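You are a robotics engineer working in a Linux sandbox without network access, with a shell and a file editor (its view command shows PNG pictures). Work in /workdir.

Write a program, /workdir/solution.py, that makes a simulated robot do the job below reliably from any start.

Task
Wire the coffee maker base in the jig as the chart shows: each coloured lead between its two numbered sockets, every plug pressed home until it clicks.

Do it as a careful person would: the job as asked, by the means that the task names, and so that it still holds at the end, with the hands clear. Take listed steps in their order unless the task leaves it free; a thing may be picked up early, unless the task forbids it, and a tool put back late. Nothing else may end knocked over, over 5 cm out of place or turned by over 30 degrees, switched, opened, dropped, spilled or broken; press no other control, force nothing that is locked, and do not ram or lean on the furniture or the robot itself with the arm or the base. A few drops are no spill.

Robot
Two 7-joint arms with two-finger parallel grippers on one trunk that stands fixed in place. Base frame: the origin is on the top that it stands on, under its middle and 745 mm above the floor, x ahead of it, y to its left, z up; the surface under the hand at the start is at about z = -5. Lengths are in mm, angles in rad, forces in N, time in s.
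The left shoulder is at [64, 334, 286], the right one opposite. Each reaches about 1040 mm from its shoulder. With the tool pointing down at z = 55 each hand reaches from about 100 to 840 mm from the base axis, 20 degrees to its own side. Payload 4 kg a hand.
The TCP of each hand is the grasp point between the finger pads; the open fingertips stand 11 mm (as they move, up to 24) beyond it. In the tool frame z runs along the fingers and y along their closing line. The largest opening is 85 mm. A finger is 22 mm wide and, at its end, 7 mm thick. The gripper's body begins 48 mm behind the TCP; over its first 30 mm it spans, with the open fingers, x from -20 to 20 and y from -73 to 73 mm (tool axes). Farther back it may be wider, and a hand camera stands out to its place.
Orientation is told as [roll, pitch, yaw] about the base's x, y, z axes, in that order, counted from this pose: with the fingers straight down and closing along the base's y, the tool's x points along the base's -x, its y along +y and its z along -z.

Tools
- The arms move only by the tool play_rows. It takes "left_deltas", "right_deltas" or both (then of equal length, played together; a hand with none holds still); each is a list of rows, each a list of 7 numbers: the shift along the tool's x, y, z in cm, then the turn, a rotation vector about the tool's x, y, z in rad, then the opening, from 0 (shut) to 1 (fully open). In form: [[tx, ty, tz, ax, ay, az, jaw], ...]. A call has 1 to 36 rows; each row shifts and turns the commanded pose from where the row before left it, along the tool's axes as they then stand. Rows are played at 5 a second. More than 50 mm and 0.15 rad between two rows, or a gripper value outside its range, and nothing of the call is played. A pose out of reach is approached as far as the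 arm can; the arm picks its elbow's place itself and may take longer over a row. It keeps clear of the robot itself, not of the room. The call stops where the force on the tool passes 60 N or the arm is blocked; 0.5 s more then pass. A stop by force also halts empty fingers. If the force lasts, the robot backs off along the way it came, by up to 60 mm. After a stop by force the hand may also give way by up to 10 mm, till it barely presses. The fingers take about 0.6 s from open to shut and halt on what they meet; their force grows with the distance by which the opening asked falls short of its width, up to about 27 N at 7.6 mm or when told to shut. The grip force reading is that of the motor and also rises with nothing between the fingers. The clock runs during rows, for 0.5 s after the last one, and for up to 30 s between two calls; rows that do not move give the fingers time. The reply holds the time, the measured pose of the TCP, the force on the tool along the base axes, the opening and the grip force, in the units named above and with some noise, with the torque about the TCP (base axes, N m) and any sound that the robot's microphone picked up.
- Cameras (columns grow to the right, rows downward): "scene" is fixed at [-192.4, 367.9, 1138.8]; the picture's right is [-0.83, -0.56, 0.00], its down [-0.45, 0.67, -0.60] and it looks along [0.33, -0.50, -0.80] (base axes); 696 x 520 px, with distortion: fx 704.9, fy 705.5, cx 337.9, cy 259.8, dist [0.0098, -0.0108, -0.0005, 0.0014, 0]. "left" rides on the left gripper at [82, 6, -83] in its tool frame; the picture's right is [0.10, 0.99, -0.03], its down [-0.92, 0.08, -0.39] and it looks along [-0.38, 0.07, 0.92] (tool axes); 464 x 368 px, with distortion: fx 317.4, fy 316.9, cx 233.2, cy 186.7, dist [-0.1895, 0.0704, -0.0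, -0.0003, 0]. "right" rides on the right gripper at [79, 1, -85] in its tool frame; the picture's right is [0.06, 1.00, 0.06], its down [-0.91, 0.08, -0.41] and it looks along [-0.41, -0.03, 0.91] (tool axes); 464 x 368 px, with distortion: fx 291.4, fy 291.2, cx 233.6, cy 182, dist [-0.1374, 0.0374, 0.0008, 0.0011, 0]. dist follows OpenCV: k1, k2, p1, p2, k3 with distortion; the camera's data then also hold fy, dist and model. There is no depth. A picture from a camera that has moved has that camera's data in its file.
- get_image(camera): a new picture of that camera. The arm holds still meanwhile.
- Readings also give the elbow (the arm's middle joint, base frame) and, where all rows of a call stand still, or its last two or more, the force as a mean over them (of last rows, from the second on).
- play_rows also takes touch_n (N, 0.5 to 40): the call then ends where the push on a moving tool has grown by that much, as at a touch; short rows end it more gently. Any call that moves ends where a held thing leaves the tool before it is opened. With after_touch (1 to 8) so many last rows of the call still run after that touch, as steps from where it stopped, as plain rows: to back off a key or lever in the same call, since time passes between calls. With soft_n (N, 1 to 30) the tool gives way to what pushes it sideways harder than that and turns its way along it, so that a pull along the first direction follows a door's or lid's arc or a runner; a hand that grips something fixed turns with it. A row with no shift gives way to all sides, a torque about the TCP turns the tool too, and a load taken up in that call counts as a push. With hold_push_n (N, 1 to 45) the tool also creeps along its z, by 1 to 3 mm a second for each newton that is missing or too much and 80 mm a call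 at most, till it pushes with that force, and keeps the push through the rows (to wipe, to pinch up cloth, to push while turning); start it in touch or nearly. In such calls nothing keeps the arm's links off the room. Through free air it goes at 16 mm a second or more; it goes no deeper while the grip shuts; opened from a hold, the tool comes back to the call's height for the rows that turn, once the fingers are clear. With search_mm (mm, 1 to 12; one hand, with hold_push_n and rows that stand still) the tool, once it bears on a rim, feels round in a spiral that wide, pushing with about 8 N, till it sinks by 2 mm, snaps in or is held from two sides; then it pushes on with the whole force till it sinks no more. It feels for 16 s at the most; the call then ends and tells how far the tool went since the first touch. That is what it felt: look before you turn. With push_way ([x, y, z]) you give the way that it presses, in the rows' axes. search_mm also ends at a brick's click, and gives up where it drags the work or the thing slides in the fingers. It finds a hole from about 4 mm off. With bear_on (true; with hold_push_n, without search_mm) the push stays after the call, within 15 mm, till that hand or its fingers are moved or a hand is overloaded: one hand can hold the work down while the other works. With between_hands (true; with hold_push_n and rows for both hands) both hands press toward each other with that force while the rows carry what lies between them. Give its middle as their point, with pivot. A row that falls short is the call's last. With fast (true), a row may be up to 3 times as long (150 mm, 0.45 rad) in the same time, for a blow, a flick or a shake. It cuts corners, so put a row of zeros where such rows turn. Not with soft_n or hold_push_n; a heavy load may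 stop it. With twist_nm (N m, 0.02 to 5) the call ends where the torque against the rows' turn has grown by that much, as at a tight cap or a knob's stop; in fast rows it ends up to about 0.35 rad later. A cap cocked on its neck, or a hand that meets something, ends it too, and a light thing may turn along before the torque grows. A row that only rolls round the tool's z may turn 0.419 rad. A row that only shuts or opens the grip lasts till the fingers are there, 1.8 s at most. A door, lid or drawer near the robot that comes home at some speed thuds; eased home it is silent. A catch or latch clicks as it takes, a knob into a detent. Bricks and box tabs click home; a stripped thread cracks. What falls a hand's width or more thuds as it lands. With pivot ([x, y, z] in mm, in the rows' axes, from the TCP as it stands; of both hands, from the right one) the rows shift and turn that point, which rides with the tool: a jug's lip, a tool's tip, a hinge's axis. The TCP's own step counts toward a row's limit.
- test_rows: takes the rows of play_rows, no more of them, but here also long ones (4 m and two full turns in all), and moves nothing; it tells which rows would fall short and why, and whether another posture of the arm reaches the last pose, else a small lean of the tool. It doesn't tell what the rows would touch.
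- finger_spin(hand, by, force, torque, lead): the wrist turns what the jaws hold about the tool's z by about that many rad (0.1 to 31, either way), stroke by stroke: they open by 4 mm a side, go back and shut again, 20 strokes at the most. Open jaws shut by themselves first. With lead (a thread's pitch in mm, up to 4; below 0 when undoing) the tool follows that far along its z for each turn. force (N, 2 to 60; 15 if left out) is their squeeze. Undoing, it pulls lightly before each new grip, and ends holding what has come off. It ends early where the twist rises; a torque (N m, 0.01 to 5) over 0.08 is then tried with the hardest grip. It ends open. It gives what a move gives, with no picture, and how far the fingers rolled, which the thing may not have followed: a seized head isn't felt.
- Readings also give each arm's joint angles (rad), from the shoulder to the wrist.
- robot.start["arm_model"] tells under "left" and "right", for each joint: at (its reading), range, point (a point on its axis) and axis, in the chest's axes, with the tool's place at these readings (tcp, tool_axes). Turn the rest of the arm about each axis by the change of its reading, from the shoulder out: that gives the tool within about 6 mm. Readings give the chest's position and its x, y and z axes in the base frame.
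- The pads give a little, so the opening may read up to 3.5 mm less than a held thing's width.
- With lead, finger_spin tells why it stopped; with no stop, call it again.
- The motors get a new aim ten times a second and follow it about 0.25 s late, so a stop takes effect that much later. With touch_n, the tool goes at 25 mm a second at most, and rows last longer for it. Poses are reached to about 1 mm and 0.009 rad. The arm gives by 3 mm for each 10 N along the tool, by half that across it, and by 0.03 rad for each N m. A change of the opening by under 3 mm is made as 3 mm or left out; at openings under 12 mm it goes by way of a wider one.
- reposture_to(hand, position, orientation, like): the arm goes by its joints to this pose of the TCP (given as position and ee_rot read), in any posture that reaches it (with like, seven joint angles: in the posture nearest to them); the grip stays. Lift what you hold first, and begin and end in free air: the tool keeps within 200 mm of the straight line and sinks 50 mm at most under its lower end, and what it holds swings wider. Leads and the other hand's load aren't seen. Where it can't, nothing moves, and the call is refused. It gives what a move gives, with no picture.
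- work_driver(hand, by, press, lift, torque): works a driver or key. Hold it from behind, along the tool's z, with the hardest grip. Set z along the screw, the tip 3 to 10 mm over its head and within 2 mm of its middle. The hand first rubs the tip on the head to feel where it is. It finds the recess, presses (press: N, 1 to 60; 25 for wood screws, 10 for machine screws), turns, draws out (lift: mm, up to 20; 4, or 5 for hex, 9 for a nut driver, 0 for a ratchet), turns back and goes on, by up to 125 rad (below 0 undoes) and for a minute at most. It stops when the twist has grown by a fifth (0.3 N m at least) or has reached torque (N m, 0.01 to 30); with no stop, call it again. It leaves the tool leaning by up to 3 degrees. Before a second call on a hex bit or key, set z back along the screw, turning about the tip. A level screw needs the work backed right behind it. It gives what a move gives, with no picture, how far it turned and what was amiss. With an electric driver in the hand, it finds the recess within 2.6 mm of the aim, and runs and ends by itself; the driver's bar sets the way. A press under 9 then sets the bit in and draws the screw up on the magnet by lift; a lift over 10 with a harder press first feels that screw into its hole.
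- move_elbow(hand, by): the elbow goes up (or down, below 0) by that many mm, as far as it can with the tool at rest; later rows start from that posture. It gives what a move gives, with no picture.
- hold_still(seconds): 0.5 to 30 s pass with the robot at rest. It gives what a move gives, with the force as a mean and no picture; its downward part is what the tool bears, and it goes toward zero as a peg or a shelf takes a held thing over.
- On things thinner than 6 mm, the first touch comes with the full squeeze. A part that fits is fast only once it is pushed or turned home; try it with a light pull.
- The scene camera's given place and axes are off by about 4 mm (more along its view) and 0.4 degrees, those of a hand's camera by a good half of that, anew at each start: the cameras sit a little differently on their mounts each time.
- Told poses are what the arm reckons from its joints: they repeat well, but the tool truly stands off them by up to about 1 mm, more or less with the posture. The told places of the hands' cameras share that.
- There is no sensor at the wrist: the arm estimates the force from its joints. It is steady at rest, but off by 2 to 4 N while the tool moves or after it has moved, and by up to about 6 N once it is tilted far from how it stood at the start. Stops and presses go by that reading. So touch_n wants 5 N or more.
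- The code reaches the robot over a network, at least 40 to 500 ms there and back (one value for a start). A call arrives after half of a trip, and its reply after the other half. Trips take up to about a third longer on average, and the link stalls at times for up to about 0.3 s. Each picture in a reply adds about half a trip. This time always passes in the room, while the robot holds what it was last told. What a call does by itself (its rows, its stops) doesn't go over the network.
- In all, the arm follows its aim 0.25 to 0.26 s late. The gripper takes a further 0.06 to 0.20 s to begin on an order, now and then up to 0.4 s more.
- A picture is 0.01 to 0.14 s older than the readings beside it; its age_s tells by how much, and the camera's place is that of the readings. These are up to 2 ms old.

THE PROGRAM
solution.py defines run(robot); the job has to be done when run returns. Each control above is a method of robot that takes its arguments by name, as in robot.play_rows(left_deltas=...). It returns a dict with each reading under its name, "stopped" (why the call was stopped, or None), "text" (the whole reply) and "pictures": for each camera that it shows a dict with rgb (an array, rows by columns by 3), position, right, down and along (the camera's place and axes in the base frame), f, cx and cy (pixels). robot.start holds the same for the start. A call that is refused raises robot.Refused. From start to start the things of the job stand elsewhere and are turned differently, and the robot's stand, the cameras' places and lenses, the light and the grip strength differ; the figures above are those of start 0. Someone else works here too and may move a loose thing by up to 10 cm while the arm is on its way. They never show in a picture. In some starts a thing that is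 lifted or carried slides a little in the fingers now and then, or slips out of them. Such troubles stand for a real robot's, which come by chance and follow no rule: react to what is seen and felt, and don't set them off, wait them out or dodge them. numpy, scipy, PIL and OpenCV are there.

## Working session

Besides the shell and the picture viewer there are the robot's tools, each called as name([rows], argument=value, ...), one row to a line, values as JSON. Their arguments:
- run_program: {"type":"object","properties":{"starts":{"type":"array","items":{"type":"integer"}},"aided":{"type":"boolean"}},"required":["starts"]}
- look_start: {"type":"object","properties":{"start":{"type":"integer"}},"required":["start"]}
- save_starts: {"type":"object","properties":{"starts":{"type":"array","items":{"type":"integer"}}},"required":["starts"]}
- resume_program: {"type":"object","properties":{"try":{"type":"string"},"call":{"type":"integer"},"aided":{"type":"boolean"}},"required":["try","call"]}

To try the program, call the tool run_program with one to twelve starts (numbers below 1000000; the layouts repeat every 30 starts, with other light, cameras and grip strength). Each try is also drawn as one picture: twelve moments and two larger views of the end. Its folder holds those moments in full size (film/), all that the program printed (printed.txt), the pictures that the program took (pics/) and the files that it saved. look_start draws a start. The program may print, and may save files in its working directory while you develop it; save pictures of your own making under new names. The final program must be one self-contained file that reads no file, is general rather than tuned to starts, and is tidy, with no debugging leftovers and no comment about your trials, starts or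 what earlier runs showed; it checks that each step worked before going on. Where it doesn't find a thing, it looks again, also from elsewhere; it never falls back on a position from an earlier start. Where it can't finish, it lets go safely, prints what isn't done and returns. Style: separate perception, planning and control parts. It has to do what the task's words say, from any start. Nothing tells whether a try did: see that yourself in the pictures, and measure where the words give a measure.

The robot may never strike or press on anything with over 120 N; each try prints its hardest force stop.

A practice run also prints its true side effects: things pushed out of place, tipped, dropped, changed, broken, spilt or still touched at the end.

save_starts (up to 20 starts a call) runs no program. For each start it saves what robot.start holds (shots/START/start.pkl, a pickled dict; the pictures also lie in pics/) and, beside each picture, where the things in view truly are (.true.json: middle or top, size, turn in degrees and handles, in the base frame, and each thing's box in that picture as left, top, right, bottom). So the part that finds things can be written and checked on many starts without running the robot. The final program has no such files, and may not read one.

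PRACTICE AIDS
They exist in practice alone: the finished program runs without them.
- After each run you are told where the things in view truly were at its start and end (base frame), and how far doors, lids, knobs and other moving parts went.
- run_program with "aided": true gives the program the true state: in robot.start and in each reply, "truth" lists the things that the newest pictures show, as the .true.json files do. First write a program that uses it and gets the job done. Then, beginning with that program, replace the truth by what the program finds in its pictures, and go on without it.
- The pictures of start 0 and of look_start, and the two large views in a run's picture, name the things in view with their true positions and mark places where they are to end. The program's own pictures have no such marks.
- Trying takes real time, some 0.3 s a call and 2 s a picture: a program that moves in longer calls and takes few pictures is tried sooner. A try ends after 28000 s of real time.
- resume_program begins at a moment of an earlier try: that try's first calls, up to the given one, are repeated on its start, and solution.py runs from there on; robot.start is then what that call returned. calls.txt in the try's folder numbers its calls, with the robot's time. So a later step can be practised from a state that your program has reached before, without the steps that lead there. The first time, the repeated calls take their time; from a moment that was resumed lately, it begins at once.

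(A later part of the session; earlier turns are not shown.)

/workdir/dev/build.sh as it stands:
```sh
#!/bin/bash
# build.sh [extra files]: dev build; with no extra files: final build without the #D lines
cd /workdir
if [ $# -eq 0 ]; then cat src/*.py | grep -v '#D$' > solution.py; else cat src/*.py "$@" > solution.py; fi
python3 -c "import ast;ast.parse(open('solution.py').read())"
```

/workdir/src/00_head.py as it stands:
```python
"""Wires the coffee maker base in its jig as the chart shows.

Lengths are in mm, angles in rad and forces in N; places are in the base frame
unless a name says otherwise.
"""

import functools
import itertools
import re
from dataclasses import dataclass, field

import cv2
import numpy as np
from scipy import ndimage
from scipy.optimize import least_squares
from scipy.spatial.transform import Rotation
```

run_program(starts=[0,2,5,6,9,11,12,17,22,25], aided=true)

```text
start 0: the program crashed; ended at 12 s after 10 calls; force stops 0; side effects: none; picture: runs/015_start0/film.png
truly, at the start (base frame, mm): brown lead middle [199.0, 24.0, 6.0]; brown plug middle [183.0, -43.0, 17.0], turned -149.0 degrees; brown plug middle [252.0, -59.0, 10.0], turned -57.0 degrees; blue lead middle [328.0, 53.0, 4.0]; blue plug middle [302.0, -28.0, 17.0], turned 178.0 degrees; blue plug middle [348.0, -29.0, 17.0], turned 178.0 degrees; red lead middle [206.0, -464.0, 4.0]; red plug middle [186.0, -382.0, 17.0], turned -2.0 degrees; red plug middle [233.0, -384.0, 17.0], turned -2.0 degrees; green lead middle [309.0, -468.0, 4.0]; green plug middle [289.0, -386.0, 17.0], turned -2.0 degrees; green plug middle [335.0, -387.0, 17.0], turned -2.0 degrees; wiring chart middle [532.0, -148.0, 133.0], turned -93.0 degrees; crate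 middle [606.0, -712.0, 32.0], turned -91.0 degrees; crate middle [277.0, -756.0, 32.0], turned -17.0 degrees
truly, at the end (base frame, mm): brown lead middle [199.0, 24.0, 6.0]; brown plug middle [183.0, -43.0, 17.0], turned -149.0 degrees; brown plug middle [252.0, -59.0, 10.0], turned -57.0 degrees; blue lead middle [328.0, 53.0, 4.0]; blue plug middle [302.0, -28.0, 17.0], turned 178.0 degrees; blue plug middle [348.0, -29.0, 17.0], turned 178.0 degrees; red lead middle [206.0, -464.0, 4.0]; red plug middle [186.0, -382.0, 17.0], turned -2.0 degrees; red plug middle [233.0, -384.0, 17.0], turned -2.0 degrees; green lead middle [309.0, -468.0, 4.0]; green plug middle [289.0, -386.0, 17.0], turned -2.0 degrees; green plug middle [335.0, -387.0, 17.0], turned -2.0 degrees; wiring chart middle [532.0, -148.0, 133.0], turned -93.0 degrees; crate middle [277.0, -756.0, 32.0], turned -17.0 degrees
Traceback (most recent call last):
  File "solution.py", line 2122, in run
    Job(robot).run()
    ~~~~~~~~~~~~~~^^
  File "solution.py", line 2104, in run
    scout.read_chart()
    ~~~~~~~~~~~~~~~~^^
  File "solution.py", line 1773, in read_chart
    cell.chart = read_chart(arm.look(), cell.jig.bench)
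                 ~~~~~~~~~~^^^^^^^^^^^^^^^^^^^^^^^^^^^^
  File "solution.py", line 630, in read_chart
    ends, misfit = name_colours(lines, 2 * list(LEAD_COLOURS))
                   ~~~~~~~~~~~~^^^^^^^^^^^^^^^^^^^^^^^^^^^^^^^
  File "solution.py", line 575, in name_colours
    rows, chosen = linear_sum_assignment(np.nan_to_num(misfit) ** 2)
                   ^^^^^^^^^^^^^^^^^^^^^
NameError: name 'linear_sum_assignment' is not defined

start 2: the program crashed; ended at 11 s after 10 calls; force stops 0; side effects: none; picture: runs/015_start2/film.png
truly, at the start (base frame, mm): brown lead middle [248.0, 61.0, 6.0]; brown plug middle [231.0, -22.0, 18.0], turned -176.0 degrees; brown plug middle [278.0, -19.0, 18.0], turned -176.0 degrees; blue lead middle [350.0, 68.0, 6.0]; blue plug middle [334.0, -14.0, 18.0], turned -176.0 degrees; blue plug middle [380.0, -11.0, 18.0], turned -176.0 degrees; red lead middle [324.0, -418.0, 7.0]; red plug middle [258.0, -379.0, 18.0], turned 4.0 degrees; red plug middle [308.0, -340.0, 9.0], turned 99.0 degrees; green lead middle [391.0, -451.0, 6.0]; green plug middle [361.0, -372.0, 18.0], turned 4.0 degrees; green plug middle [407.0, -368.0, 18.0], turned 4.0 degrees; wiring chart middle [587.0, -100.0, 125.0], turned -96.0 degrees; crate middle [470.0, -734.0, 31.0], turned 20.0 degrees
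truly, at the end (base frame, mm): blue lead middle [350.0, 68.0, 6.0]; blue plug middle [334.0, -14.0, 18.0], turned -176.0 degrees; blue plug middle [380.0, -11.0, 18.0], turned -176.0 degrees; red lead middle [324.0, -418.0, 7.0]; red plug middle [258.0, -379.0, 18.0], turned 4.0 degrees; red plug middle [308.0, -340.0, 9.0], turned 99.0 degrees; green lead middle [391.0, -451.0, 6.0]; green plug middle [361.0, -372.0, 18.0], turned 4.0 degrees; green plug middle [407.0, -368.0, 18.0], turned 4.0 degrees; wiring chart middle [587.0, -100.0, 125.0], turned -96.0 degrees; crate middle [470.0, -734.0, 31.0], turned 20.0 degrees
Traceback (most recent call last):
  File "solution.py", line 2122, in run
    Job(robot).run()
    ~~~~~~~~~~~~~~^^
  File "solution.py", line 2104, in run
    scout.read_chart()
    ~~~~~~~~~~~~~~~~^^
  File "solution.py", line 1773, in read_chart
    cell.chart = read_chart(arm.look(), cell.jig.bench)
                 ~~~~~~~~~~^^^^^^^^^^^^^^^^^^^^^^^^^^^^
  File "solution.py", line 630, in read_chart
    ends, misfit = name_colours(lines, 2 * list(LEAD_COLOURS))
                   ~~~~~~~~~~~~^^^^^^^^^^^^^^^^^^^^^^^^^^^^^^^
  File "solution.py", line 575, in name_colours
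    rows, chosen = linear_sum_assignment(np.nan_to_num(misfit) ** 2)
                   ^^^^^^^^^^^^^^^^^^^^^
NameError: name 'linear_sum_assignment' is not defined

start 5: the program crashed; ended at 13 s after 10 calls; force stops 0; side effects: none; picture: runs/015_start5/film.png
truly, at the start (base frame, mm): brown lead middle [218.0, 92.0, 7.0]; brown plug middle [197.0, 11.0, 18.0], turned -179.0 degrees; brown plug middle [240.0, 12.0, 18.0], turned -179.0 degrees; blue lead middle [313.0, 93.0, 7.0]; blue plug middle [293.0, 12.0, 18.0], turned -179.0 degrees; blue plug middle [336.0, 13.0, 18.0], turned -179.0 degrees; red lead middle [223.0, -427.0, 7.0]; red plug middle [200.0, -346.0, 18.0], turned 1.0 degrees; red plug middle [244.0, -346.0, 18.0], turned 1.0 degrees; green lead middle [347.0, -401.0, 11.0]; green plug middle [296.0, -346.0, 18.0], turned 1.0 degrees; green plug middle [349.0, -306.0, 7.0], turned 115.0 degrees; wiring chart middle [506.0, -108.0, 137.0], turned -93.0 degrees; crate middle [322.0, -699.0, 31.0], turned 23.0 degrees; crate middle [643.0, -627.0, 31.0], turned -88.0 degrees
truly, at the end (base frame, mm): brown lead middle [218.0, 92.0, 7.0]; brown plug middle [197.0, 11.0, 18.0], turned -179.0 degrees; brown plug middle [240.0, 12.0, 18.0], turned -179.0 degrees; blue lead middle [313.0, 93.0, 7.0]; blue plug middle [293.0, 12.0, 18.0], turned -179.0 degrees; blue plug middle [336.0, 13.0, 18.0], turned -179.0 degrees; red lead middle [223.0, -427.0, 7.0]; red plug middle [200.0, -346.0, 18.0], turned 1.0 degrees; red plug middle [244.0, -346.0, 18.0], turned 1.0 degrees; green lead middle [347.0, -401.0, 11.0]; green plug middle [296.0, -346.0, 18.0], turned 1.0 degrees; green plug middle [349.0, -306.0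, 7.0], turned 115.0 degrees; wiring chart middle [506.0, -108.0, 137.0], turned -93.0 degrees; crate middle [322.0, -699.0, 31.0], turned 23.0 degrees
Traceback (most recent call last):
  File "solution.py", line 2122, in run
    Job(robot).run()
    ~~~~~~~~~~~~~~^^
  File "solution.py", line 2104, in run
    scout.read_chart()
    ~~~~~~~~~~~~~~~~^^
  File "solution.py", line 1773, in read_chart
    cell.chart = read_chart(arm.look(), cell.jig.bench)
                 ~~~~~~~~~~^^^^^^^^^^^^^^^^^^^^^^^^^^^^
  File "solution.py", line 630, in read_chart
    ends, misfit = name_colours(lines, 2 * list(LEAD_COLOURS))
                   ~~~~~~~~~~~~^^^^^^^^^^^^^^^^^^^^^^^^^^^^^^^
  File "solution.py", line 575, in name_colours
    rows, chosen = linear_sum_assignment(np.nan_to_num(misfit) ** 2)
                   ^^^^^^^^^^^^^^^^^^^^^
NameError: name 'linear_sum_assignment' is not defined

start 6: the program crashed; ended at 11 s after 10 calls; force stops 0; side effects: none; picture: runs/015_start6/film.png
truly, at the start (base frame, mm): brown lead middle [193.0, 45.0, 4.0]; brown plug middle [178.0, -38.0, 16.0], turned -175.0 degrees; brown plug middle [223.0, -34.0, 16.0], turned -175.0 degrees; blue lead middle [293.0, 54.0, 4.0]; blue plug middle [278.0, -29.0, 16.0], turned -175.0 degrees; blue plug middle [324.0, -25.0, 16.0], turned -175.0 degrees; red lead middle [252.0, -452.0, 8.0]; red plug middle [208.0, -395.0, 16.0], turned 5.0 degrees; red plug middle [273.0, -360.0, 6.0], turned 32.0 degrees; green lead middle [339.0, -465.0, 4.0]; green plug middle [309.0, -386.0, 16.0], turned 5.0 degrees; green plug middle [354.0, -382.0, 16.0], turned 5.0 degrees; wiring chart middle [613.0, -183.0, 119.0], turned -83.0 degrees; crate middle [342.0, -781.0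, 32.0], turned -1.0 degrees; crate middle [600.0, 277.0, 59.0], turned -83.0 degrees
truly, at the end (base frame, mm): brown lead middle [193.0, 45.0, 4.0]; brown plug middle [178.0, -38.0, 16.0], turned -175.0 degrees; brown plug middle [223.0, -34.0, 16.0], turned -175.0 degrees; blue lead middle [293.0, 54.0, 4.0]; blue plug middle [278.0, -29.0, 16.0], turned -175.0 degrees; blue plug middle [324.0, -25.0, 16.0], turned -175.0 degrees; red lead middle [252.0, -452.0, 8.0]; red plug middle [208.0, -395.0, 16.0], turned 5.0 degrees; red plug middle [273.0, -360.0, 6.0], turned 32.0 degrees; green lead middle [339.0, -465.0, 4.0]; green plug middle [309.0, -386.0, 16.0], turned 5.0 degrees; green plug middle [354.0, -382.0, 16.0], turned 5.0 degrees; crate middle [342.0, -781.0, 32.0], turned -1.0 degrees; wiring chart middle [613.0, -183.0, 119.0], turned -83.0 degrees
Traceback (most recent call last):
  File "solution.py", line 2122, in run
    Job(robot).run()
    ~~~~~~~~~~~~~~^^
  File "solution.py", line 2104, in run
    scout.read_chart()
    ~~~~~~~~~~~~~~~~^^
  File "solution.py", line 1773, in read_chart
    cell.chart = read_chart(arm.look(), cell.jig.bench)
                 ~~~~~~~~~~^^^^^^^^^^^^^^^^^^^^^^^^^^^^
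  File "solution.py", line 630, in read_chart
    ends, misfit = name_colours(lines, 2 * list(LEAD_COLOURS))
                   ~~~~~~~~~~~~^^^^^^^^^^^^^^^^^^^^^^^^^^^^^^^
  File "solution.py", line 575, in name_colours
    rows, chosen = linear_sum_assignment(np.nan_to_num(misfit) ** 2)
                   ^^^^^^^^^^^^^^^^^^^^^
NameError: name 'linear_sum_assignment' is not defined

start 9: the program crashed; ended at 13 s after 10 calls; force stops 0; side effects: none; picture: runs/015_start9/film.png
truly, at the start (base frame, mm): brown lead middle [238.0, 74.0, 1.0]; brown plug middle [211.0, -5.0, 13.0], turned 176.0 degrees; brown plug middle [253.0, -8.0, 13.0], turned 176.0 degrees; blue lead middle [331.0, 67.0, 1.0]; blue plug middle [305.0, -12.0, 13.0], turned 176.0 degrees; blue plug middle [348.0, -15.0, 13.0], turned 176.0 degrees; red lead middle [190.0, -405.0, 3.0]; red plug middle [210.0, -306.0, 11.0], turned 57.0 degrees; red plug middle [229.0, -365.0, 13.0], turned 1.0 degrees; green lead middle [296.0, -451.0, 1.0]; green plug middle [280.0, -369.0, 13.0], turned -4.0 degrees; green plug middle [322.0, -372.0, 13.0], turned -4.0 degrees; wiring chart middle [618.0, -220.0, 126.0], turned -84.0 degrees; crate middle [612.0, -658.0, 25.0], turned -98.0 degrees; crate middle [306.0, -773.0, 25.0], turned -2.0 degrees
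truly, at the end (base frame, mm): brown plug middle [211.0, -5.0, 13.0], turned 176.0 degrees; blue lead middle [331.0, 67.0, 1.0]; blue plug middle [305.0, -12.0, 13.0], turned 176.0 degrees; blue plug middle [348.0, -15.0, 13.0], turned 176.0 degrees; red lead middle [190.0, -405.0, 3.0]; red plug middle [210.0, -306.0, 11.0], turned 57.0 degrees; red plug middle [229.0, -365.0, 13.0], turned 1.0 degrees; green lead middle [296.0, -451.0, 1.0]; green plug middle [280.0, -369.0, 13.0], turned -4.0 degrees; green plug middle [322.0, -372.0, 13.0], turned -4.0 degrees; crate middle [306.0, -773.0, 25.0], turned -2.0 degrees; wiring chart middle [618.0, -220.0, 126.0], turned -84.0 degrees
Traceback (most recent call last):
  File "solution.py", line 2122, in run
    Job(robot).run()
    ~~~~~~~~~~~~~~^^
  File "solution.py", line 2104, in run
    scout.read_chart()
    ~~~~~~~~~~~~~~~~^^
  File "solution.py", line 1773, in read_chart
    cell.chart = read_chart(arm.look(), cell.jig.bench)
                 ~~~~~~~~~~^^^^^^^^^^^^^^^^^^^^^^^^^^^^
  File "solution.py", line 630, in read_chart
    ends, misfit = name_colours(lines, 2 * list(LEAD_COLOURS))
                   ~~~~~~~~~~~~^^^^^^^^^^^^^^^^^^^^^^^^^^^^^^^
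  File "solution.py", line 575, in name_colours
    rows, chosen = linear_sum_assignment(np.nan_to_num(misfit) ** 2)
                   ^^^^^^^^^^^^^^^^^^^^^
NameError: name 'linear_sum_assignment' is not defined

start 11: the program crashed; ended at 15 s after 10 calls; force stops 0; side effects: none; picture: runs/015_start11/film.png
truly, at the start (base frame, mm): brown lead middle [228.0, 88.0, 7.0]; brown plug middle [210.0, 5.0, 19.0], turned -176.0 degrees; brown plug middle [257.0, 8.0, 19.0], turned -176.0 degrees; blue lead middle [295.0, 35.0, 10.0]; blue plug middle [314.0, -24.0, 11.0], turned -30.0 degrees; blue plug middle [361.0, 15.0, 19.0], turned -176.0 degrees; red lead middle [262.0, -432.0, 7.0]; red plug middle [234.0, -352.0, 19.0], turned 4.0 degrees; red plug middle [281.0, -349.0, 19.0], turned 4.0 degrees; green lead middle [370.0, -408.0, 6.0]; green plug middle [333.0, -325.0, 19.0], turned 51.0 degrees; green plug middle [384.0, -342.0, 19.0], turned 4.0 degrees; crate middle [384.0, -667.0, 32.0], turned 15.0 degrees; crate middle [689.0, -601.0, 32.0], turned -85.0 degrees; wiring chart middle [628.0, -158.0, 138.0], turned -93.0 degrees
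truly, at the end (base frame, mm): blue lead middle [295.0, 35.0, 10.0]; blue plug middle [361.0, 15.0, 19.0], turned -176.0 degrees; red lead middle [262.0, -432.0, 7.0]; red plug middle [234.0, -352.0, 19.0], turned 4.0 degrees; red plug middle [281.0, -349.0, 19.0], turned 4.0 degrees; green lead middle [370.0, -408.0, 6.0]; green plug middle [333.0, -325.0, 19.0], turned 51.0 degrees; green plug middle [384.0, -342.0, 19.0], turned 4.0 degrees; crate middle [384.0, -667.0, 32.0], turned 15.0 degrees; wiring chart middle [628.0, -158.0, 138.0], turned -93.0 degrees
Traceback (most recent call last):
  File "solution.py", line 2122, in run
    Job(robot).run()
    ~~~~~~~~~~~~~~^^
  File "solution.py", line 2104, in run
    scout.read_chart()
    ~~~~~~~~~~~~~~~~^^
  File "solution.py", line 1773, in read_chart
    cell.chart = read_chart(arm.look(), cell.jig.bench)
                 ~~~~~~~~~~^^^^^^^^^^^^^^^^^^^^^^^^^^^^
  File "solution.py", line 630, in read_chart
    ends, misfit = name_colours(lines, 2 * list(LEAD_COLOURS))
                   ~~~~~~~~~~~~^^^^^^^^^^^^^^^^^^^^^^^^^^^^^^^
  File "solution.py", line 575, in name_colours
    rows, chosen = linear_sum_assignment(np.nan_to_num(misfit) ** 2)
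                   ^^^^^^^^^^^^^^^^^^^^^
NameError: name 'linear_sum_assignment' is not defined

start 12: the program crashed; ended at 14 s after 10 calls; force stops 0; side effects: none; picture: runs/015_start12/film.png
truly, at the start (base frame, mm): brown lead middle [193.0, 109.0, 3.0]; brown plug middle [164.0, 47.0, 13.0], turned -177.0 degrees; brown plug middle [215.0, 17.0, 2.0], turned -79.0 degrees; blue lead middle [283.0, 134.0, 0.0]; blue plug middle [265.0, 52.0, 13.0], turned -177.0 degrees; blue plug middle [311.0, 54.0, 13.0], turned -177.0 degrees; red lead middle [208.0, -390.0, 0.0]; red plug middle [182.0, -311.0, 13.0], turned 3.0 degrees; red plug middle [227.0, -308.0, 13.0], turned 3.0 degrees; green lead middle [309.0, -385.0, 0.0]; green plug middle [282.0, -306.0, 13.0], turned 3.0 degrees; green plug middle [328.0, -303.0, 13.0], turned 3.0 degrees; wiring chart middle [543.0, -198.0, 122.0], turned -87.0 degrees; crate middle [625.0, -599.0, 27.0], turned -90.0 degrees; crate middle [282.0, -686.0, 27.0], turned 14.0 degrees
truly, at the end (base frame, mm): brown lead middle [193.0, 109.0, 3.0]; brown plug middle [164.0, 47.0, 13.0], turned -177.0 degrees; brown plug middle [215.0, 17.0, 2.0], turned -79.0 degrees; blue lead middle [283.0, 134.0, 0.0]; blue plug middle [265.0, 52.0, 13.0], turned -177.0 degrees; blue plug middle [311.0, 54.0, 13.0], turned -177.0 degrees; red lead middle [208.0, -390.0, 0.0]; red plug middle [182.0, -311.0, 13.0], turned 3.0 degrees; red plug middle [227.0, -308.0, 13.0], turned 3.0 degrees; green lead middle [309.0, -385.0, 0.0]; green plug middle [282.0, -306.0, 13.0], turned 3.0 degrees; green plug middle [328.0, -303.0, 13.0], turned 3.0 degrees; crate middle [282.0, -686.0, 27.0], turned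 14.0 degrees; wiring chart middle [543.0, -198.0, 122.0], turned -87.0 degrees
Traceback (most recent call last):
  File "solution.py", line 2122, in run
    Job(robot).run()
    ~~~~~~~~~~~~~~^^
  File "solution.py", line 2104, in run
    scout.read_chart()
    ~~~~~~~~~~~~~~~~^^
  File "solution.py", line 1773, in read_chart
    cell.chart = read_chart(arm.look(), cell.jig.bench)
                 ~~~~~~~~~~^^^^^^^^^^^^^^^^^^^^^^^^^^^^
  File "solution.py", line 630, in read_chart
    ends, misfit = name_colours(lines, 2 * list(LEAD_COLOURS))
                   ~~~~~~~~~~~~^^^^^^^^^^^^^^^^^^^^^^^^^^^^^^^
  File "solution.py", line 575, in name_colours
    rows, chosen = linear_sum_assignment(np.nan_to_num(misfit) ** 2)
                   ^^^^^^^^^^^^^^^^^^^^^
NameError: name 'linear_sum_assignment' is not defined

start 17: the program crashed; ended at 14 s after 10 calls; force stops 0; side effects: none; picture: runs/015_start17/film.png
truly, at the start (base frame, mm): brown lead middle [234.0, 113.0, 4.0]; brown plug middle [222.0, 30.0, 15.0], turned -173.0 degrees; brown plug middle [266.0, 35.0, 15.0], turned -173.0 degrees; blue lead middle [343.0, 94.0, 25.0]; blue plug middle [319.0, 42.0, 15.0], turned -173.0 degrees; blue plug middle [365.0, 11.0, 4.0], turned -41.0 degrees; red lead middle [295.0, -403.0, 4.0]; red plug middle [264.0, -325.0, 15.0], turned 7.0 degrees; red plug middle [308.0, -320.0, 15.0], turned 7.0 degrees; green lead middle [393.0, -392.0, 4.0]; green plug middle [361.0, -314.0, 15.0], turned 7.0 degrees; green plug middle [405.0, -309.0, 15.0], turned 7.0 degrees; crate middle [439.0, -626.0, 28.0], turned 5.0 degrees; wiring chart middle [661.0, -142.0, 137.0], turned -71.0 degrees; crate middle [756.0, -561.0, 28.0], turned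 -81.0 degrees
truly, at the end (base frame, mm): brown lead middle [234.0, 113.0, 4.0]; brown plug middle [222.0, 30.0, 15.0], turned -173.0 degrees; brown plug middle [266.0, 35.0, 15.0], turned -173.0 degrees; blue lead middle [343.0, 94.0, 25.0]; blue plug middle [319.0, 42.0, 15.0], turned -173.0 degrees; blue plug middle [365.0, 11.0, 4.0], turned -41.0 degrees; red lead middle [295.0, -403.0, 4.0]; red plug middle [264.0, -325.0, 15.0], turned 7.0 degrees; red plug middle [308.0, -320.0, 15.0], turned 7.0 degrees; green lead middle [393.0, -392.0, 4.0]; green plug middle [361.0, -314.0, 15.0], turned 7.0 degrees; green plug middle [405.0, -309.0, 15.0], turned 7.0 degrees; crate middle [439.0, -626.0, 28.0], turned 5.0 degrees; wiring chart middle [661.0, -142.0, 137.0], turned -71.0 degrees
Traceback (most recent call last):
  File "solution.py", line 2122, in run
    Job(robot).run()
    ~~~~~~~~~~~~~~^^
  File "solution.py", line 2104, in run
    scout.read_chart()
    ~~~~~~~~~~~~~~~~^^
  File "solution.py", line 1773, in read_chart
    cell.chart = read_chart(arm.look(), cell.jig.bench)
                 ~~~~~~~~~~^^^^^^^^^^^^^^^^^^^^^^^^^^^^
  File "solution.py", line 630, in read_chart
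    ends, misfit = name_colours(lines, 2 * list(LEAD_COLOURS))
                   ~~~~~~~~~~~~^^^^^^^^^^^^^^^^^^^^^^^^^^^^^^^
  File "solution.py", line 575, in name_colours
    rows, chosen = linear_sum_assignment(np.nan_to_num(misfit) ** 2)
                   ^^^^^^^^^^^^^^^^^^^^^
NameError: name 'linear_sum_assignment' is not defined

start 22: the program crashed; ended at 13 s after 10 calls; force stops 0; side effects: none; picture: runs/015_start22/film.png
truly, at the start (base frame, mm): brown lead middle [204.0, -35.0, 1.0]; brown plug middle [175.0, -114.0, 13.0], turned 175.0 degrees; brown plug middle [220.0, -118.0, 13.0], turned 175.0 degrees; blue lead middle [303.0, -43.0, 1.0]; blue plug middle [274.0, -122.0, 13.0], turned 175.0 degrees; blue plug middle [319.0, -125.0, 13.0], turned 176.0 degrees; red lead middle [162.0, -553.0, 1.0]; red plug middle [146.0, -471.0, 13.0], turned -5.0 degrees; red plug middle [192.0, -475.0, 13.0], turned -4.0 degrees; green lead middle [262.0, -561.0, 1.0]; green plug middle [246.0, -479.0, 13.0], turned -5.0 degrees; green plug middle [291.0, -483.0, 13.0], turned -4.0 degrees; wiring chart middle [503.0, -365.0, 116.0], turned -73.0 degrees; crate middle [647.0, 131.0, 95.0], turned -95.0 degrees; crate middle [549.0, -763.0, 91.0], turned -88.0 degrees
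truly, at the end (base frame, mm): brown lead middle [204.0, -35.0, 1.0]; brown plug middle [175.0, -114.0, 13.0], turned 175.0 degrees; brown plug middle [220.0, -118.0, 13.0], turned 175.0 degrees; blue lead middle [303.0, -43.0, 1.0]; blue plug middle [274.0, -122.0, 13.0], turned 175.0 degrees; blue plug middle [319.0, -125.0, 13.0], turned 176.0 degrees; red lead middle [162.0, -553.0, 1.0]; red plug middle [146.0, -471.0, 13.0], turned -5.0 degrees; red plug middle [192.0, -475.0, 13.0], turned -4.0 degrees; green lead middle [262.0, -561.0, 1.0]; green plug middle [246.0, -479.0, 13.0], turned -5.0 degrees; green plug middle [291.0, -483.0, 13.0], turned -4.0 degrees; wiring chart middle [503.0, -365.0, 116.0], turned -73.0 degrees; crate middle [213.0, -856.0, 24.0], turned -9.0 degrees; crate middle [549.0, -763.0, 91.0], turned -88.0 degrees
Traceback (most recent call last):
  File "solution.py", line 2122, in run
    Job(robot).run()
    ~~~~~~~~~~~~~~^^
  File "solution.py", line 2104, in run
    scout.read_chart()
    ~~~~~~~~~~~~~~~~^^
  File "solution.py", line 1773, in read_chart
    cell.chart = read_chart(arm.look(), cell.jig.bench)
                 ~~~~~~~~~~^^^^^^^^^^^^^^^^^^^^^^^^^^^^
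  File "solution.py", line 630, in read_chart
    ends, misfit = name_colours(lines, 2 * list(LEAD_COLOURS))
                   ~~~~~~~~~~~~^^^^^^^^^^^^^^^^^^^^^^^^^^^^^^^
  File "solution.py", line 575, in name_colours
    rows, chosen = linear_sum_assignment(np.nan_to_num(misfit) ** 2)
                   ^^^^^^^^^^^^^^^^^^^^^
NameError: name 'linear_sum_assignment' is not defined

start 25: the program crashed; ended at 11 s after 10 calls; force stops 0; side effects: none; picture: runs/015_start25/film.png
truly, at the start (base frame, mm): brown lead middle [241.0, 20.0, 2.0]; brown plug middle [219.0, -61.0, 13.0], turned 179.0 degrees; brown plug middle [263.0, -61.0, 13.0], turned 179.0 degrees; blue lead middle [338.0, 19.0, 2.0]; blue plug middle [315.0, -62.0, 13.0], turned 179.0 degrees; blue plug middle [359.0, -63.0, 13.0], turned 179.0 degrees; red lead middle [236.0, -500.0, 2.0]; red plug middle [215.0, -419.0, 13.0], turned -1.0 degrees; red plug middle [259.0, -419.0, 13.0], turned -1.0 degrees; green lead middle [333.0, -501.0, 2.0]; green plug middle [311.0, -420.0, 13.0], turned -1.0 degrees; green plug middle [355.0, -420.0, 13.0], turned -1.0 degrees; wiring chart middle [601.0, -222.0, 123.0], turned -85.0 degrees; crate middle [312.0, -777.0, 29.0], turned -14.0 degrees; crate middle [637.0, -707.0, 29.0], turned -89.0 degrees
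truly, at the end (base frame, mm): brown lead middle [241.0, 20.0, 2.0]; brown plug middle [219.0, -61.0, 13.0], turned 179.0 degrees; brown plug middle [263.0, -61.0, 13.0], turned 179.0 degrees; blue lead middle [338.0, 19.0, 2.0]; blue plug middle [315.0, -62.0, 13.0], turned 179.0 degrees; blue plug middle [359.0, -63.0, 13.0], turned 179.0 degrees; red lead middle [236.0, -500.0, 2.0]; red plug middle [215.0, -419.0, 13.0], turned -1.0 degrees; red plug middle [259.0, -419.0, 13.0], turned -1.0 degrees; green lead middle [333.0, -501.0, 2.0]; green plug middle [311.0, -420.0, 13.0], turned -1.0 degrees; green plug middle [355.0, -420.0, 13.0], turned -1.0 degrees; crate middle [312.0, -777.0, 29.0], turned -14.0 degrees; wiring chart middle [601.0, -222.0, 123.0], turned -85.0 degrees
Traceback (most recent call last):
  File "solution.py", line 2122, in run
    Job(robot).run()
    ~~~~~~~~~~~~~~^^
  File "solution.py", line 2104, in run
    scout.read_chart()
    ~~~~~~~~~~~~~~~~^^
  File "solution.py", line 1773, in read_chart
    cell.chart = read_chart(arm.look(), cell.jig.bench)
                 ~~~~~~~~~~^^^^^^^^^^^^^^^^^^^^^^^^^^^^
  File "solution.py", line 630, in read_chart
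    ends, misfit = name_colours(lines, 2 * list(LEAD_COLOURS))
                   ~~~~~~~~~~~~^^^^^^^^^^^^^^^^^^^^^^^^^^^^^^^
  File "solution.py", line 575, in name_colours
    rows, chosen = linear_sum_assignment(np.nan_to_num(misfit) ** 2)
                   ^^^^^^^^^^^^^^^^^^^^^
NameError: name 'linear_sum_assignment' is not defined
```

```bash
cd /workdir && sed -i 's/from scipy.optimize import least_squares$/from scipy.optimize import least_squares, linear_sum_assignment/' src/00_head.py && cat > dev/lint.py <<'E'
import ast,builtins,symtable,re,sys
src=open('/workdir/solution.py').read()
top=symtable.symtable(src,'s','exec')
G={s.get_name() for s in top.get_symbols() if s.is_assigned() or s.is_imported() or s.is_namespace()}|set(dir(builtins))
def walk(t):
    for s in t.get_symbols():
        if s.is_referenced() and s.is_global() and s.get_name() not in G: print('UNDEFINED',s.get_name(),'in',t.get_name())
        if t.get_type()=='function' and s.is_local() and not s.is_referenced() and s.get_name() not in('_','self','.0') and not any(s.get_name() in [x.get_name() for x in c.get_symbols()] for c in t.get_children()): print('unused local',s.get_name(),'in',t.get_name())
    for c in t.get_children(): walk(c)
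walk(top)
T=ast.parse(src)
names=[n.id for n in ast.walk(T) if isinstance(n,ast.Name) and isinstance(n.ctx,ast.Load)]+[n.attr for n in ast.walk(T) if isinstance(n,ast.Attribute) and isinstance(n.ctx,ast.Load)]
defs={n.name for n in ast.walk(T) if isinstance(n,(ast.FunctionDef,ast.ClassDef))}|{s.get_name() for s in top.get_symbols() if s.is_assigned() or s.is_imported()}|{n.attr for n in ast.walk(T) if isinstance(n,ast.Attribute) and isinstance(n.ctx,ast.Store)}
u=[d for d in defs if d not in names and not d.startswith('_')]
if u: print('unused',u)
if 'dev hooks' not in src:
    for i,l in enumerate(src.split('\n')):
        if len(l)>120: print('long',i+1,len(l),l.strip()[:60])
E
sed -i 's|^python3 -c.*|python3 dev/lint.py|' dev/build.sh && dev/build.sh && echo --- && dev/build.sh dev/hooks.py; cat src/31_colours.py src/35_plugs.py
```

```text
def hue_of(rgb):
    """Hue in degrees, from -60 to 300."""
    return (cv2.cvtColor(np.float32(rgb), cv2.COLOR_RGB2HSV)[..., 0] + 60) % 360 - 60


def disc(radius):
    return cv2.getStructuringElement(cv2.MORPH_ELLIPSE, (2 * radius + 1,) * 2)


def balance_colours(views, jig):
    """Sets one camera's colour cast from the jig's white parts, and its hue shift from the green lead."""
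    mount, whites, greens = views[0].mount, [], []
    tops = np.concatenate([box.pose.outward(plane_grid(Pose(UP), 0.7, 0.7, 0.2).reshape(-1, 3) * box.half)
                           for paint, box in jig.parts if paint == "white"])
    for view in views:
        colours = sample(view.rgb, view.project(tops))[view.shows(tops) & ~jig.hides(view.pose.p, tops + UP)]
        whites.extend(colours[(colours.max(1) < 250) & (colours.min(1) > 70)] / np.array(PAINTS["white"]))
    if len(whites) > 30:
        cast = np.median(unit(whites), 0)
        mount.cast = cast / cast.mean()
    for view in views:
        colours = sample(view.rgb, view.project(plane_grid(jig.pose.shifted(20 * UP), 110, 260, 2.0))) / mount.cast
        greens.extend(hue_of(colours)[colours[..., 1] - colours[..., ::2].max(-1) > 40])
    if len(greens) > 30:
        mount.hue_shift = float(np.clip(np.median(greens) - 128, -8, 8))


def lead_cover(view, colour):
    """How much of each pixel has a lead's colour, from 0 to 1."""
    if colour not in view.covers:
        weights, least, (low, high), saturation = LEAD_KEYS[colour]
        image = cv2.GaussianBlur(np.float32(view.rgb / view.mount.cast), (0, 0), 0.6)
        depth = image @ np.float32(weights)
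        hue = hue_of(image) - view.mount.hue_shift
        sure = (depth > least) & (hue > low) & (hue < high) & (np.ptp(image, axis=-1) > saturation * image.max(-1))
        sure = np.uint8(sure & (cv2.blur(np.float32(sure), (3, 3)) > 0.3))
        if colour == "brown":
            sure[cv2.dilate(lead_cover(view, "red"), disc(2)) > 0.5] = 0
        full = cv2.dilate(depth * sure, disc(2))
        none = np.minimum(cv2.erode(depth, disc(3)), 0.5 * least)
        cover = np.clip((depth - none) / np.maximum(full - none, 1), 0, 1) * (full > 0)
        view.covers[colour] = np.float32(np.maximum(cover, cv2.erode(sure, disc(2))))
    return view.covers[colour]


def look_alikes(view, jig, colour):
    """1 where the jig's own parts have a lead's colour."""
    return view.silhouette([box for paint, box in jig.parts if paint in LOOK_ALIKES[colour]], 1.5)


PLUG_BALLS = np.array(  # x, y, z, radius: they fill a plug's corners and its sleeve
    [(*corner, BODY_ROUNDING) for corner in BODY_MIDDLE + CORNERS * BODY_CORE]
    + [(0, y, SLEEVE_END[2], r) for y, r in ((9.5, SLEEVE_RADIUS), (12.5, SLEEVE_RADIUS - 0.4))])


def plug_spots(view, jig, colour):
    """Pixels at the middles of the patches of a colour that could be plugs."""
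    mask = np.uint8(lead_cover(view, colour) * (1 - look_alikes(view, jig, colour)) > 0.5)
    depth = cv2.GaussianBlur(cv2.distanceTransform(mask, cv2.DIST_L2, 5), (0, 0), 1.5)
    rows, cols = np.nonzero((depth > 1.8) & (depth == cv2.dilate(depth, disc(4))))
    spots, widths = [], []
    for i in np.argsort(-depth[rows, cols]):
        pixel, width = np.array([cols[i], rows[i]], float), depth[rows[i], cols[i]] + 1.5
        place = view.on_plane(pixel, jig.pose.p + 25 * UP)
        alone = all(norm(pixel - other) > 1.6 * size for other, size in widths)
        widths.append((pixel, width))
        if alone and 3.8 < width * view.mm_per_pixel(place) < 16 and np.all(np.abs(jig.pose.inward(place)) < LEAD_AREA):
            spots.append(pixel)
    return spots


def crossing(eyes, rays):
    """The point nearest to some lines of sight, and its largest distance from them."""
    across = np.eye(3) - np.einsum("ni,nj->nij", rays, rays)
    point = np.linalg.lstsq(across.sum(0), np.einsum("nij,nj->i", across, eyes), rcond=None)[0]
    return point, norm(np.einsum("nij,nj->ni", across, point - eyes)).max()


class Outline:
    """What one picture shows of a plug near a place: lines of sight along its edge, and room for its body."""

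    STEP, HALF = 0.5, 27.0

    def __init__(self, view, jig, colour, middle):
        self.eye, self.range = view.pose.p, norm(middle - view.pose.p)
        self.frame = Pose(middle, swing(view.pose.R[:, 2], unit(middle - self.eye)) @ view.pose.R)
        self.noise = 0.2 + 0.4 * view.mm_per_pixel(middle)
        grid = plane_grid(self.frame, self.HALF, self.HALF, self.STEP)
        pixels, rays = view.project(grid), unit(grid - self.eye)
        cover = sample(lead_cover(view, colour), pixels)
        strange = np.max([lead_cover(view, other) * (1 - look_alikes(view, jig, other))
                          for other in LEAD_COLOURS if other != colour], 0)
        unknown = ((sample(view.unhidden, pixels) < 0.99) | (sample(strange, pixels) > 0.5)
                   | jig.hides(self.eye, grid - 11 * rays, 0.5))
        alike = sample(look_alikes(view, jig, colour), pixels) > 0
        self.seen = 1 - unknown[norm(grid - middle) < 12].mean()
        room = (cover > 0.5) | unknown | alike
        self.room = np.float32(ndimage.distance_transform_edt(room) - ndimage.distance_transform_edt(~room)) * self.STEP
        near_thick = cv2.dilate(np.uint8(self.room > 2.7), disc(11)) > 0
        usable = (cv2.dilate(np.uint8(unknown | alike), disc(2)) == 0) & (norm(grid - middle) < 20) & near_thick
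        edges = []
        for a, b in ((np.s_[1:], np.s_[:-1]), (np.s_[:, 1:], np.s_[:, :-1])):
            edge = ((cover[a] > 0.5) != (cover[b] > 0.5)) & usable[a]
            part = (0.5 - cover[a][edge]) / (cover[b][edge] - cover[a][edge])
            edges.append(rays[a][edge] + part[:, None] * (rays[b][edge] - rays[a][edge]))
        self.rays = np.random.default_rng(0).permutation(unit(np.concatenate(edges)))

    def edge_gaps(self, p, R, scale, count):
        """By how much the lines of sight pass the surface of a plug, for many places p of its middle and axes R."""
        way = self.rays[:count] @ R
        eye = (self.eye - p)[:, None] @ R / scale
        near = eye - way * np.sum(eye * way, -1, keepdims=True)
        corners = CORNERS * BODY_CORE
        corner = corners[np.argmax(2 * near @ corners.T + (way @ corners.T) ** 2, -1)]
        normals = unit(np.concatenate([np.cross(way[..., None, :], np.eye(3)), (
            near - corner + way * np.sum(corner * way, -1, keepdims=True))[..., None, :]], -2))
        body = (np.abs(np.sum(normals * near[..., None, :], -1)) - np.abs(normals) @ BODY_CORE).max(-1) - BODY_ROUNDING
        root = near - (SLEEVE_END - BODY_MIDDLE)[2] * (UP - way * way[..., 2:])
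        axis = (0, 1, 0) - way * way[..., 1:2]
        along = root[..., 1] / np.maximum(axis[..., 1], 1e-6)
        sleeve = norm(root - np.clip(along, 0, SLEEVE_END[1] - 1.5)[..., None] * axis) - SLEEVE_RADIUS
        return np.minimum(body, sleeve) * scale

    def overhangs(self, p, R, scale):
        """How far parts of such plugs would stand out of the patch of their colour."""
        local = self.frame.inward(placed((PLUG_BALLS[:, :3] - BODY_MIDDLE) * scale, p, R))
        flat = np.clip(local[..., :2] * self.range / (self.range + local[..., 2:]), -self.HALF, self.HALF)
        return np.maximum(0, PLUG_BALLS[:, 3] * scale - sample(self.room, (flat + self.HALF) / self.STEP) - self.noise)


def refine_poses(outlines, p, R, scale, count, widths, prior=None):
    """Improves many guesses of a plug's middle p and axes R at once. Returns them with their misfits, best first.

    An edge that is off by much more than the width of its round counts as belonging to something else.
    """
    def errors(p, R):
        edges = np.concatenate([o.edge_gaps(p, R, scale, count) / o.noise for o in outlines], -1)
        hard = [o.overhangs(p, R, scale) / o.noise * np.sqrt(count / 60) for o in outlines]
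        return np.concatenate([edges, *hard] + ([prior(p, R)] if prior else []), -1), edges.shape[1]

    def moved(p, R, step):
        return p + step[..., :3], rot(step[..., 3:] / 10) @ R

    for width in widths:
        error, edges = errors(p, R)
        slopes = np.stack([(errors(*moved(p, R, 0.1 * step))[0] - error) / 0.1 for step in np.eye(6)], 1)
        weights = np.concatenate([1 / (1 + (error[:, :edges] / width) ** 2) ** 2,
                                  1 / np.sqrt(1 + (error[:, edges:] / width) ** 2)], -1)[:, None]
        curvature = (slopes * weights) @ np.swapaxes(slopes, 1, 2) + 2 * np.eye(6)
        p, R = moved(p, R, np.clip(-np.linalg.solve(curvature, (slopes * weights) @ error[..., None])[..., 0], -4, 4))
    error, edges = errors(p, R)
    misfit = (np.sum(error[:, :edges] ** 2 / (error[:, :edges] ** 2 + 2), -1)
              + np.sum(np.sqrt(1 + error[:, edges:] ** 2) - 1, -1)) / max(edges, 1)
    order = np.argsort(misfit)
    return p[order], R[order], misfit[order]


def staying(frame, shift, turn):
    """The prior that a plug's middle and axes are those of a frame, to within a shift and a turn along its axes."""
    return lambda p, R: 3 * np.concatenate([frame.inward(p) / shift, rot_vector(frame.R.T @ R) / turn], -1)


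def plug_at(colour, middle, R, scale):
    return Plug(colour, Pose(middle - R @ BODY_MIDDLE * scale, R), scale)


@dataclass
class Sighting:
    plug: Plug
    misfit: float  # about the share of the edges round it that it leaves unexplained
    lead: float  # by how much the next best way to lie fits worse
    views: float  # how many unhidden views that amounts to

    @property
    def sure(self):
        return self.misfit < 0.4 and self.lead > 0.06 and self.views > (1.5 if self.lead >= 1 else 2.4)


def fit_plug(views, jig, colour, middle):
    """The sighting of a plug near a place, however it lies; or None."""
    outlines = [Outline(view, jig, colour, middle) for view in views]
    outlines = [outline for outline in outlines if len(outline.rays) > 40]
    if len(outlines) < 2:
        return None
    solid = np.r_[PLUG_BALLS[:, :3], [-(PIN_LENGTH - 3) * UP]] - BODY_MIDDLE

    def sunk(p, R):
        points = placed(solid * jig.scale, p, R)
        free = norm(points[:, -1, None, :2] - jig.holes()[:, :2]).min(-1) < 4
        depths = np.maximum(0, -jig.distance(points))
        depths[free, -1] = 0
        return 1.5 * depths

    R = Rotation.create_group("I").as_matrix()
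    p, R, _ = refine_poses(outlines, np.tile(middle, (len(R), 1)), R, jig.scale, 30, (9, 8, 7, 6, 5, 4, 3, 3))
    R = np.concatenate([R[:6], R[0] @ Rotation.create_group("O").as_matrix()])
    p = np.concatenate([p[:6], np.tile(p[0], (24, 1))])
    p, R, _ = refine_poses(outlines, p, R, jig.scale, 60, (6, 5, 4, 3, 2, 2))
    p, R, misfit = refine_poses(outlines, p[:12], R[:12], jig.scale, 200, (2, 2, 2), sunk)
    lead = min(misfit[R[:, :, 2] @ R[0][:, 2] < 0.9], default=1.0) - misfit[0]
    seats = jig.holes() + BODY_MIDDLE * jig.scale
    seat = seats[norm(seats - p[0]).argmin()]
    if norm(seat - p[0]) < 3.5 and abs(R[0][2, 2]) > 0.97:
        upright = rot_z(heading(R[0][:, 1]) - np.pi / 2)
        seated = refine_poses(outlines, seat[None], upright[None], jig.scale, 200, (3, 2, 2),
                              staying(Pose(seat, upright), (1.0, 1.0, 0.05), (0.002, 0.002, 1.0)))
        if seated[2][0] < misfit[0] + 0.1:
            (p, R, misfit), lead = seated, 1.0
    return Sighting(plug_at(colour, p[0], R[0], jig.scale), misfit[0], lead, sum(o.seen for o in outlines))


def follow_plug(view, jig, plug, shift, turn):
    """A known plug as one more picture shows it, if it has shifted and turned by about so much; or None."""
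    outline = Outline(view, jig, plug.colour, plug.middle)
    if len(outline.rays) < 25:
        return None
    p, R, misfit = refine_poses([outline], plug.middle[None], plug.pose.R[None], plug.scale, 200, (8, 6, 4, 3, 2, 2),
                                staying(Pose(plug.middle, plug.pose.R), shift, turn))
    return Sighting(plug_at(plug.colour, p[0], R[0], plug.scale), misfit[0], 0.0, outline.seen)


def find_plugs(views, jig, colour, near, within):
    """The sightings of the plugs of one colour round a place, from pictures taken from different sides; best first."""
    sights = [[(view.pose.p, ray) for ray in (view.rays(spot) for spot in plug_spots(view, jig, colour))]
              for view in views]
    places = []
    for first, second in itertools.combinations(sights, 2):
        for pair in itertools.product(first, second):
            eyes, rays = map(np.array, zip(*pair))
            place, gap = crossing(eyes, rays)
            if gap < 3 and norm(rays[0] - rays[1]) > 0.25 and norm(place - near) < within and jig.distance(place) > -1:
                places.append(place)
    fits = []
    while places:
        close = norm(np.array(places)[:, None] - places) < 12
        group = close[close.sum(0).argmax()]
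        fits.append(fit_plug(views, jig, colour, np.mean(np.array(places)[group], 0)))
        places = list(np.array(places)[~group])
    return sorted((fit for fit in fits if fit), key=lambda fit: fit.misfit)

Traceback (most recent call last):
  File "/workdir/dev/lint.py", line 3, in <module>
    top=symtable.symtable(src,'s','exec')
  File "s", line 2099
    print(sorted(plug.socket for plug in cell.plugs))
IndentationError: expected an indented block after 'except' statement on line 2098
```

```bash
cd /workdir && cat src/32_sockets.py src/33_jig.py dev/ed.py
```

```text
def find_socket(view, guess, scale, reach):
    """The pixel of the round socket near a guessed place, or None if it isn't plainly seen."""
    slant = unit(view.pose.p - guess)[2]
    if slant < 0.4 or view.mm_per_pixel(guess) / slant > 1.9 or not view.shows(guess):
        return None
    step, span = 0.25, 6.0 * scale
    image = view.rgb.astype(np.float32)
    grid = plane_grid(Pose(guess), reach + span, reach + span, step)
    patch = sample(image, view.project(grid))
    spots = plane_grid(Pose(), span, span, step)
    inside = (norm(spots) < span).astype(np.float32)
    disc = np.clip(0.5 + (SOCKET_RADIUS * scale - norm(spots)) / 1.5, 0, 1).astype(np.float32)
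    disc = (disc - (disc * inside).sum() / inside.sum()) * inside
    spread = cv2.filter2D(patch ** 2, -1, inside) - cv2.filter2D(patch, -1, inside) ** 2 / inside.sum()
    match = (cv2.filter2D(patch, -1, disc) ** 2).sum(-1) / (spread.sum(-1) + 30 * inside.sum())
    match[norm(grid - guess) > reach] = 0
    centre = grid[np.unravel_index(match.argmax(), match.shape)]

    spots = spots[inside > 0]
    rings = np.clip(1 - np.abs(norm(spots)[:, None] / span * 8 - np.arange(9)), 0, None)
    basis = np.linalg.qr(np.c_[rings, spots[:, :2]])[0]

    def colours(shift):
        return sample(image, view.project(centre + spots + shift))

    def unround(shift):
        values = colours(shift)
        return (values - basis @ (basis.T @ values)).ravel()

    for _ in range(4):
        slopes = [(unround(d) - unround(-d)) / 0.6 for d in 0.3 * np.eye(3)[:2]]
        centre[:2] -= np.clip(np.linalg.lstsq(np.transpose(slopes), unround(0), rcond=None)[0], -0.5, 0.5)
    contrast = colours(0).var(0).mean()
    if contrast < 60 or unround(0).var() > 0.07 * contrast or not view.shows(centre + spots).all():
        return None
    return view.project(centre)


def paint_features(rgb):
    """Brightness, redness and blueness, in terms that a change of light only shifts."""
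    red, green, blue = np.moveaxis(np.log(np.asarray(rgb, np.float32) + 25), -1, 0)
    return np.stack([(red + green + blue) / 3, 2 * (red - green), 1.5 * (blue - red)], -1)


def find_jig(view, bench):
    """The jig's rough place, by matching its plan with the picture as seen from above; or None."""
    step = 3.0
    middle = view.on_plane(view.centre, np.array([0, 0, bench + SOCKET_TOP - 3]))
    grid = plane_grid(Pose(middle), 360, 360, step)
    seen = view.shows(grid)
    ground = paint_features(sample(cv2.GaussianBlur(view.rgb, (0, 0), 0.8), view.project(grid)))
    ground[~seen] = np.median(ground[seen], 0)

    def match(yaw, scale):
        c, s = abs(np.cos(yaw)), abs(np.sin(yaw))
        spots = plane_grid(Pose(R=rot_z(-yaw)), 105 * c + 125 * s, 105 * s + 125 * c, step)[..., :2] / scale
        plan = np.tile(np.float32(PAINTS["bench"]), spots.shape[:2] + (1,))
        for paint, a, b in JIG_PARTS:
            plan[np.all((spots > np.minimum(a, b)[:2]) & (spots < np.maximum(a, b)[:2]), -1)] = PAINTS[paint]
        plan = cv2.GaussianBlur(paint_features(plan), (0, 0), 0.8)
        _, score, _, (col, row) = cv2.minMaxLoc(cv2.matchTemplate(ground, plan, cv2.TM_CCOEFF_NORMED))
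        return score, yaw, scale, tuple(grid[row + plan.shape[0] // 2, col + plan.shape[1] // 2, :2])

    rough = max(match(yaw, 1.0) for yaw in np.radians(np.arange(-180, 180, 6)))[1]
    score, yaw, scale, place = max(match(rough + turn, scale) for turn in np.radians(np.arange(-4, 4.1, 1))
                                   for scale in np.arange(0.88, 1.13, 0.02))
    return Jig([*place, bench, yaw, scale]) if score > 0.5 else None


class Survey:
    """Fits the jig's place and size, and the cameras' true mounts, to the sockets seen in all pictures."""

    MOUNT_SPREAD = np.array([2.0, 2.0, 3.0, 0.004, 0.004, 0.004])
    JIG_SPREAD = np.array([20.0, 20.0, 10.0, 0.1, 0.05])
    TOOL_SPREAD = 0.25

    def __init__(self, jig):
        self.jig = self.first = jig
        self.views = []

    def add(self, view, taken=()):
        known = sum(other.mount is view.mount for other in self.views) >= 3
        for number in SOCKETS.keys() - set(taken):
            pixel = find_socket(view, self.jig.socket(number), self.jig.scale, 2.5 if known else 8.0)
            if pixel is not None:
                view.sockets[number] = pixel
        if len(view.sockets) >= (2 if known else 3):
            self.views.append(view)
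            self.adjust()
        view.update()

    def misses(self, view, jig, twist):
        """The sockets' errors in one picture, in standard deviations; a shift of them all weighs less."""
        places = np.array([jig.socket(number) for number in view.sockets])
        size = view.mm_per_pixel(places)[:, None]
        error = (view.pixels(view.told.nudged(twist).inward(places)) - list(view.sockets.values())) * size
        noise = 0.04 + 0.12 * size
        common = 1 - 1 / np.sqrt(1 + len(places) * (self.TOOL_SPREAD / noise.mean()) ** 2)
        return ((error - common * error.mean(0)) / noise).ravel()

    def adjust(self):
        mounts = list(dict.fromkeys(view.mount for view in self.views))

        def unpack(x):
            return (Jig(self.first.state + x[:5] * self.JIG_SPREAD),
                    dict(zip(mounts, x[5:].reshape(-1, 6) * self.MOUNT_SPREAD)))

        def residuals(x):
            jig, twists = unpack(x)
            return np.concatenate([x] + [self.misses(view, jig, twists[view.mount]) for view in self.views])

        start = np.concatenate([(self.jig.state - self.first.state) / self.JIG_SPREAD]
                               + [mount.twist / self.MOUNT_SPREAD for mount in mounts])
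        fit = least_squares(residuals, start, loss="soft_l1", f_scale=1.5, x_scale="jac", max_nfev=40)
        self.jig, twists = unpack(fit.x)
        spread = np.sqrt(np.diag(np.linalg.pinv(fit.jac.T @ fit.jac)))[5:].reshape(-1, 6) * self.MOUNT_SPREAD
        for mount, doubt in zip(mounts, spread):
            mount.twist, mount.doubt = twists[mount], float(norm(doubt[:3]))
        for view in self.views:
            view.update()


def sub(f,a,b,n=1):
    import glob
    if '/' not in f: f=glob.glob(f'/workdir/src/{f}*')[0]
    s=open(f).read(); assert a in s,(f,a); open(f,'w').write(s.replace(a,b,n))
def cut(f,a,b,new):
    """replace from a up to (not including) b; b None = to the end"""
    import glob
    if '/' not in f: f=glob.glob(f'/workdir/src/{f}*')[0]
    s=open(f).read(); i=s.index(a); j=s.index(b,i+1) if b else len(s); open(f,'w').write(s[:i]+new+s[j:])
```

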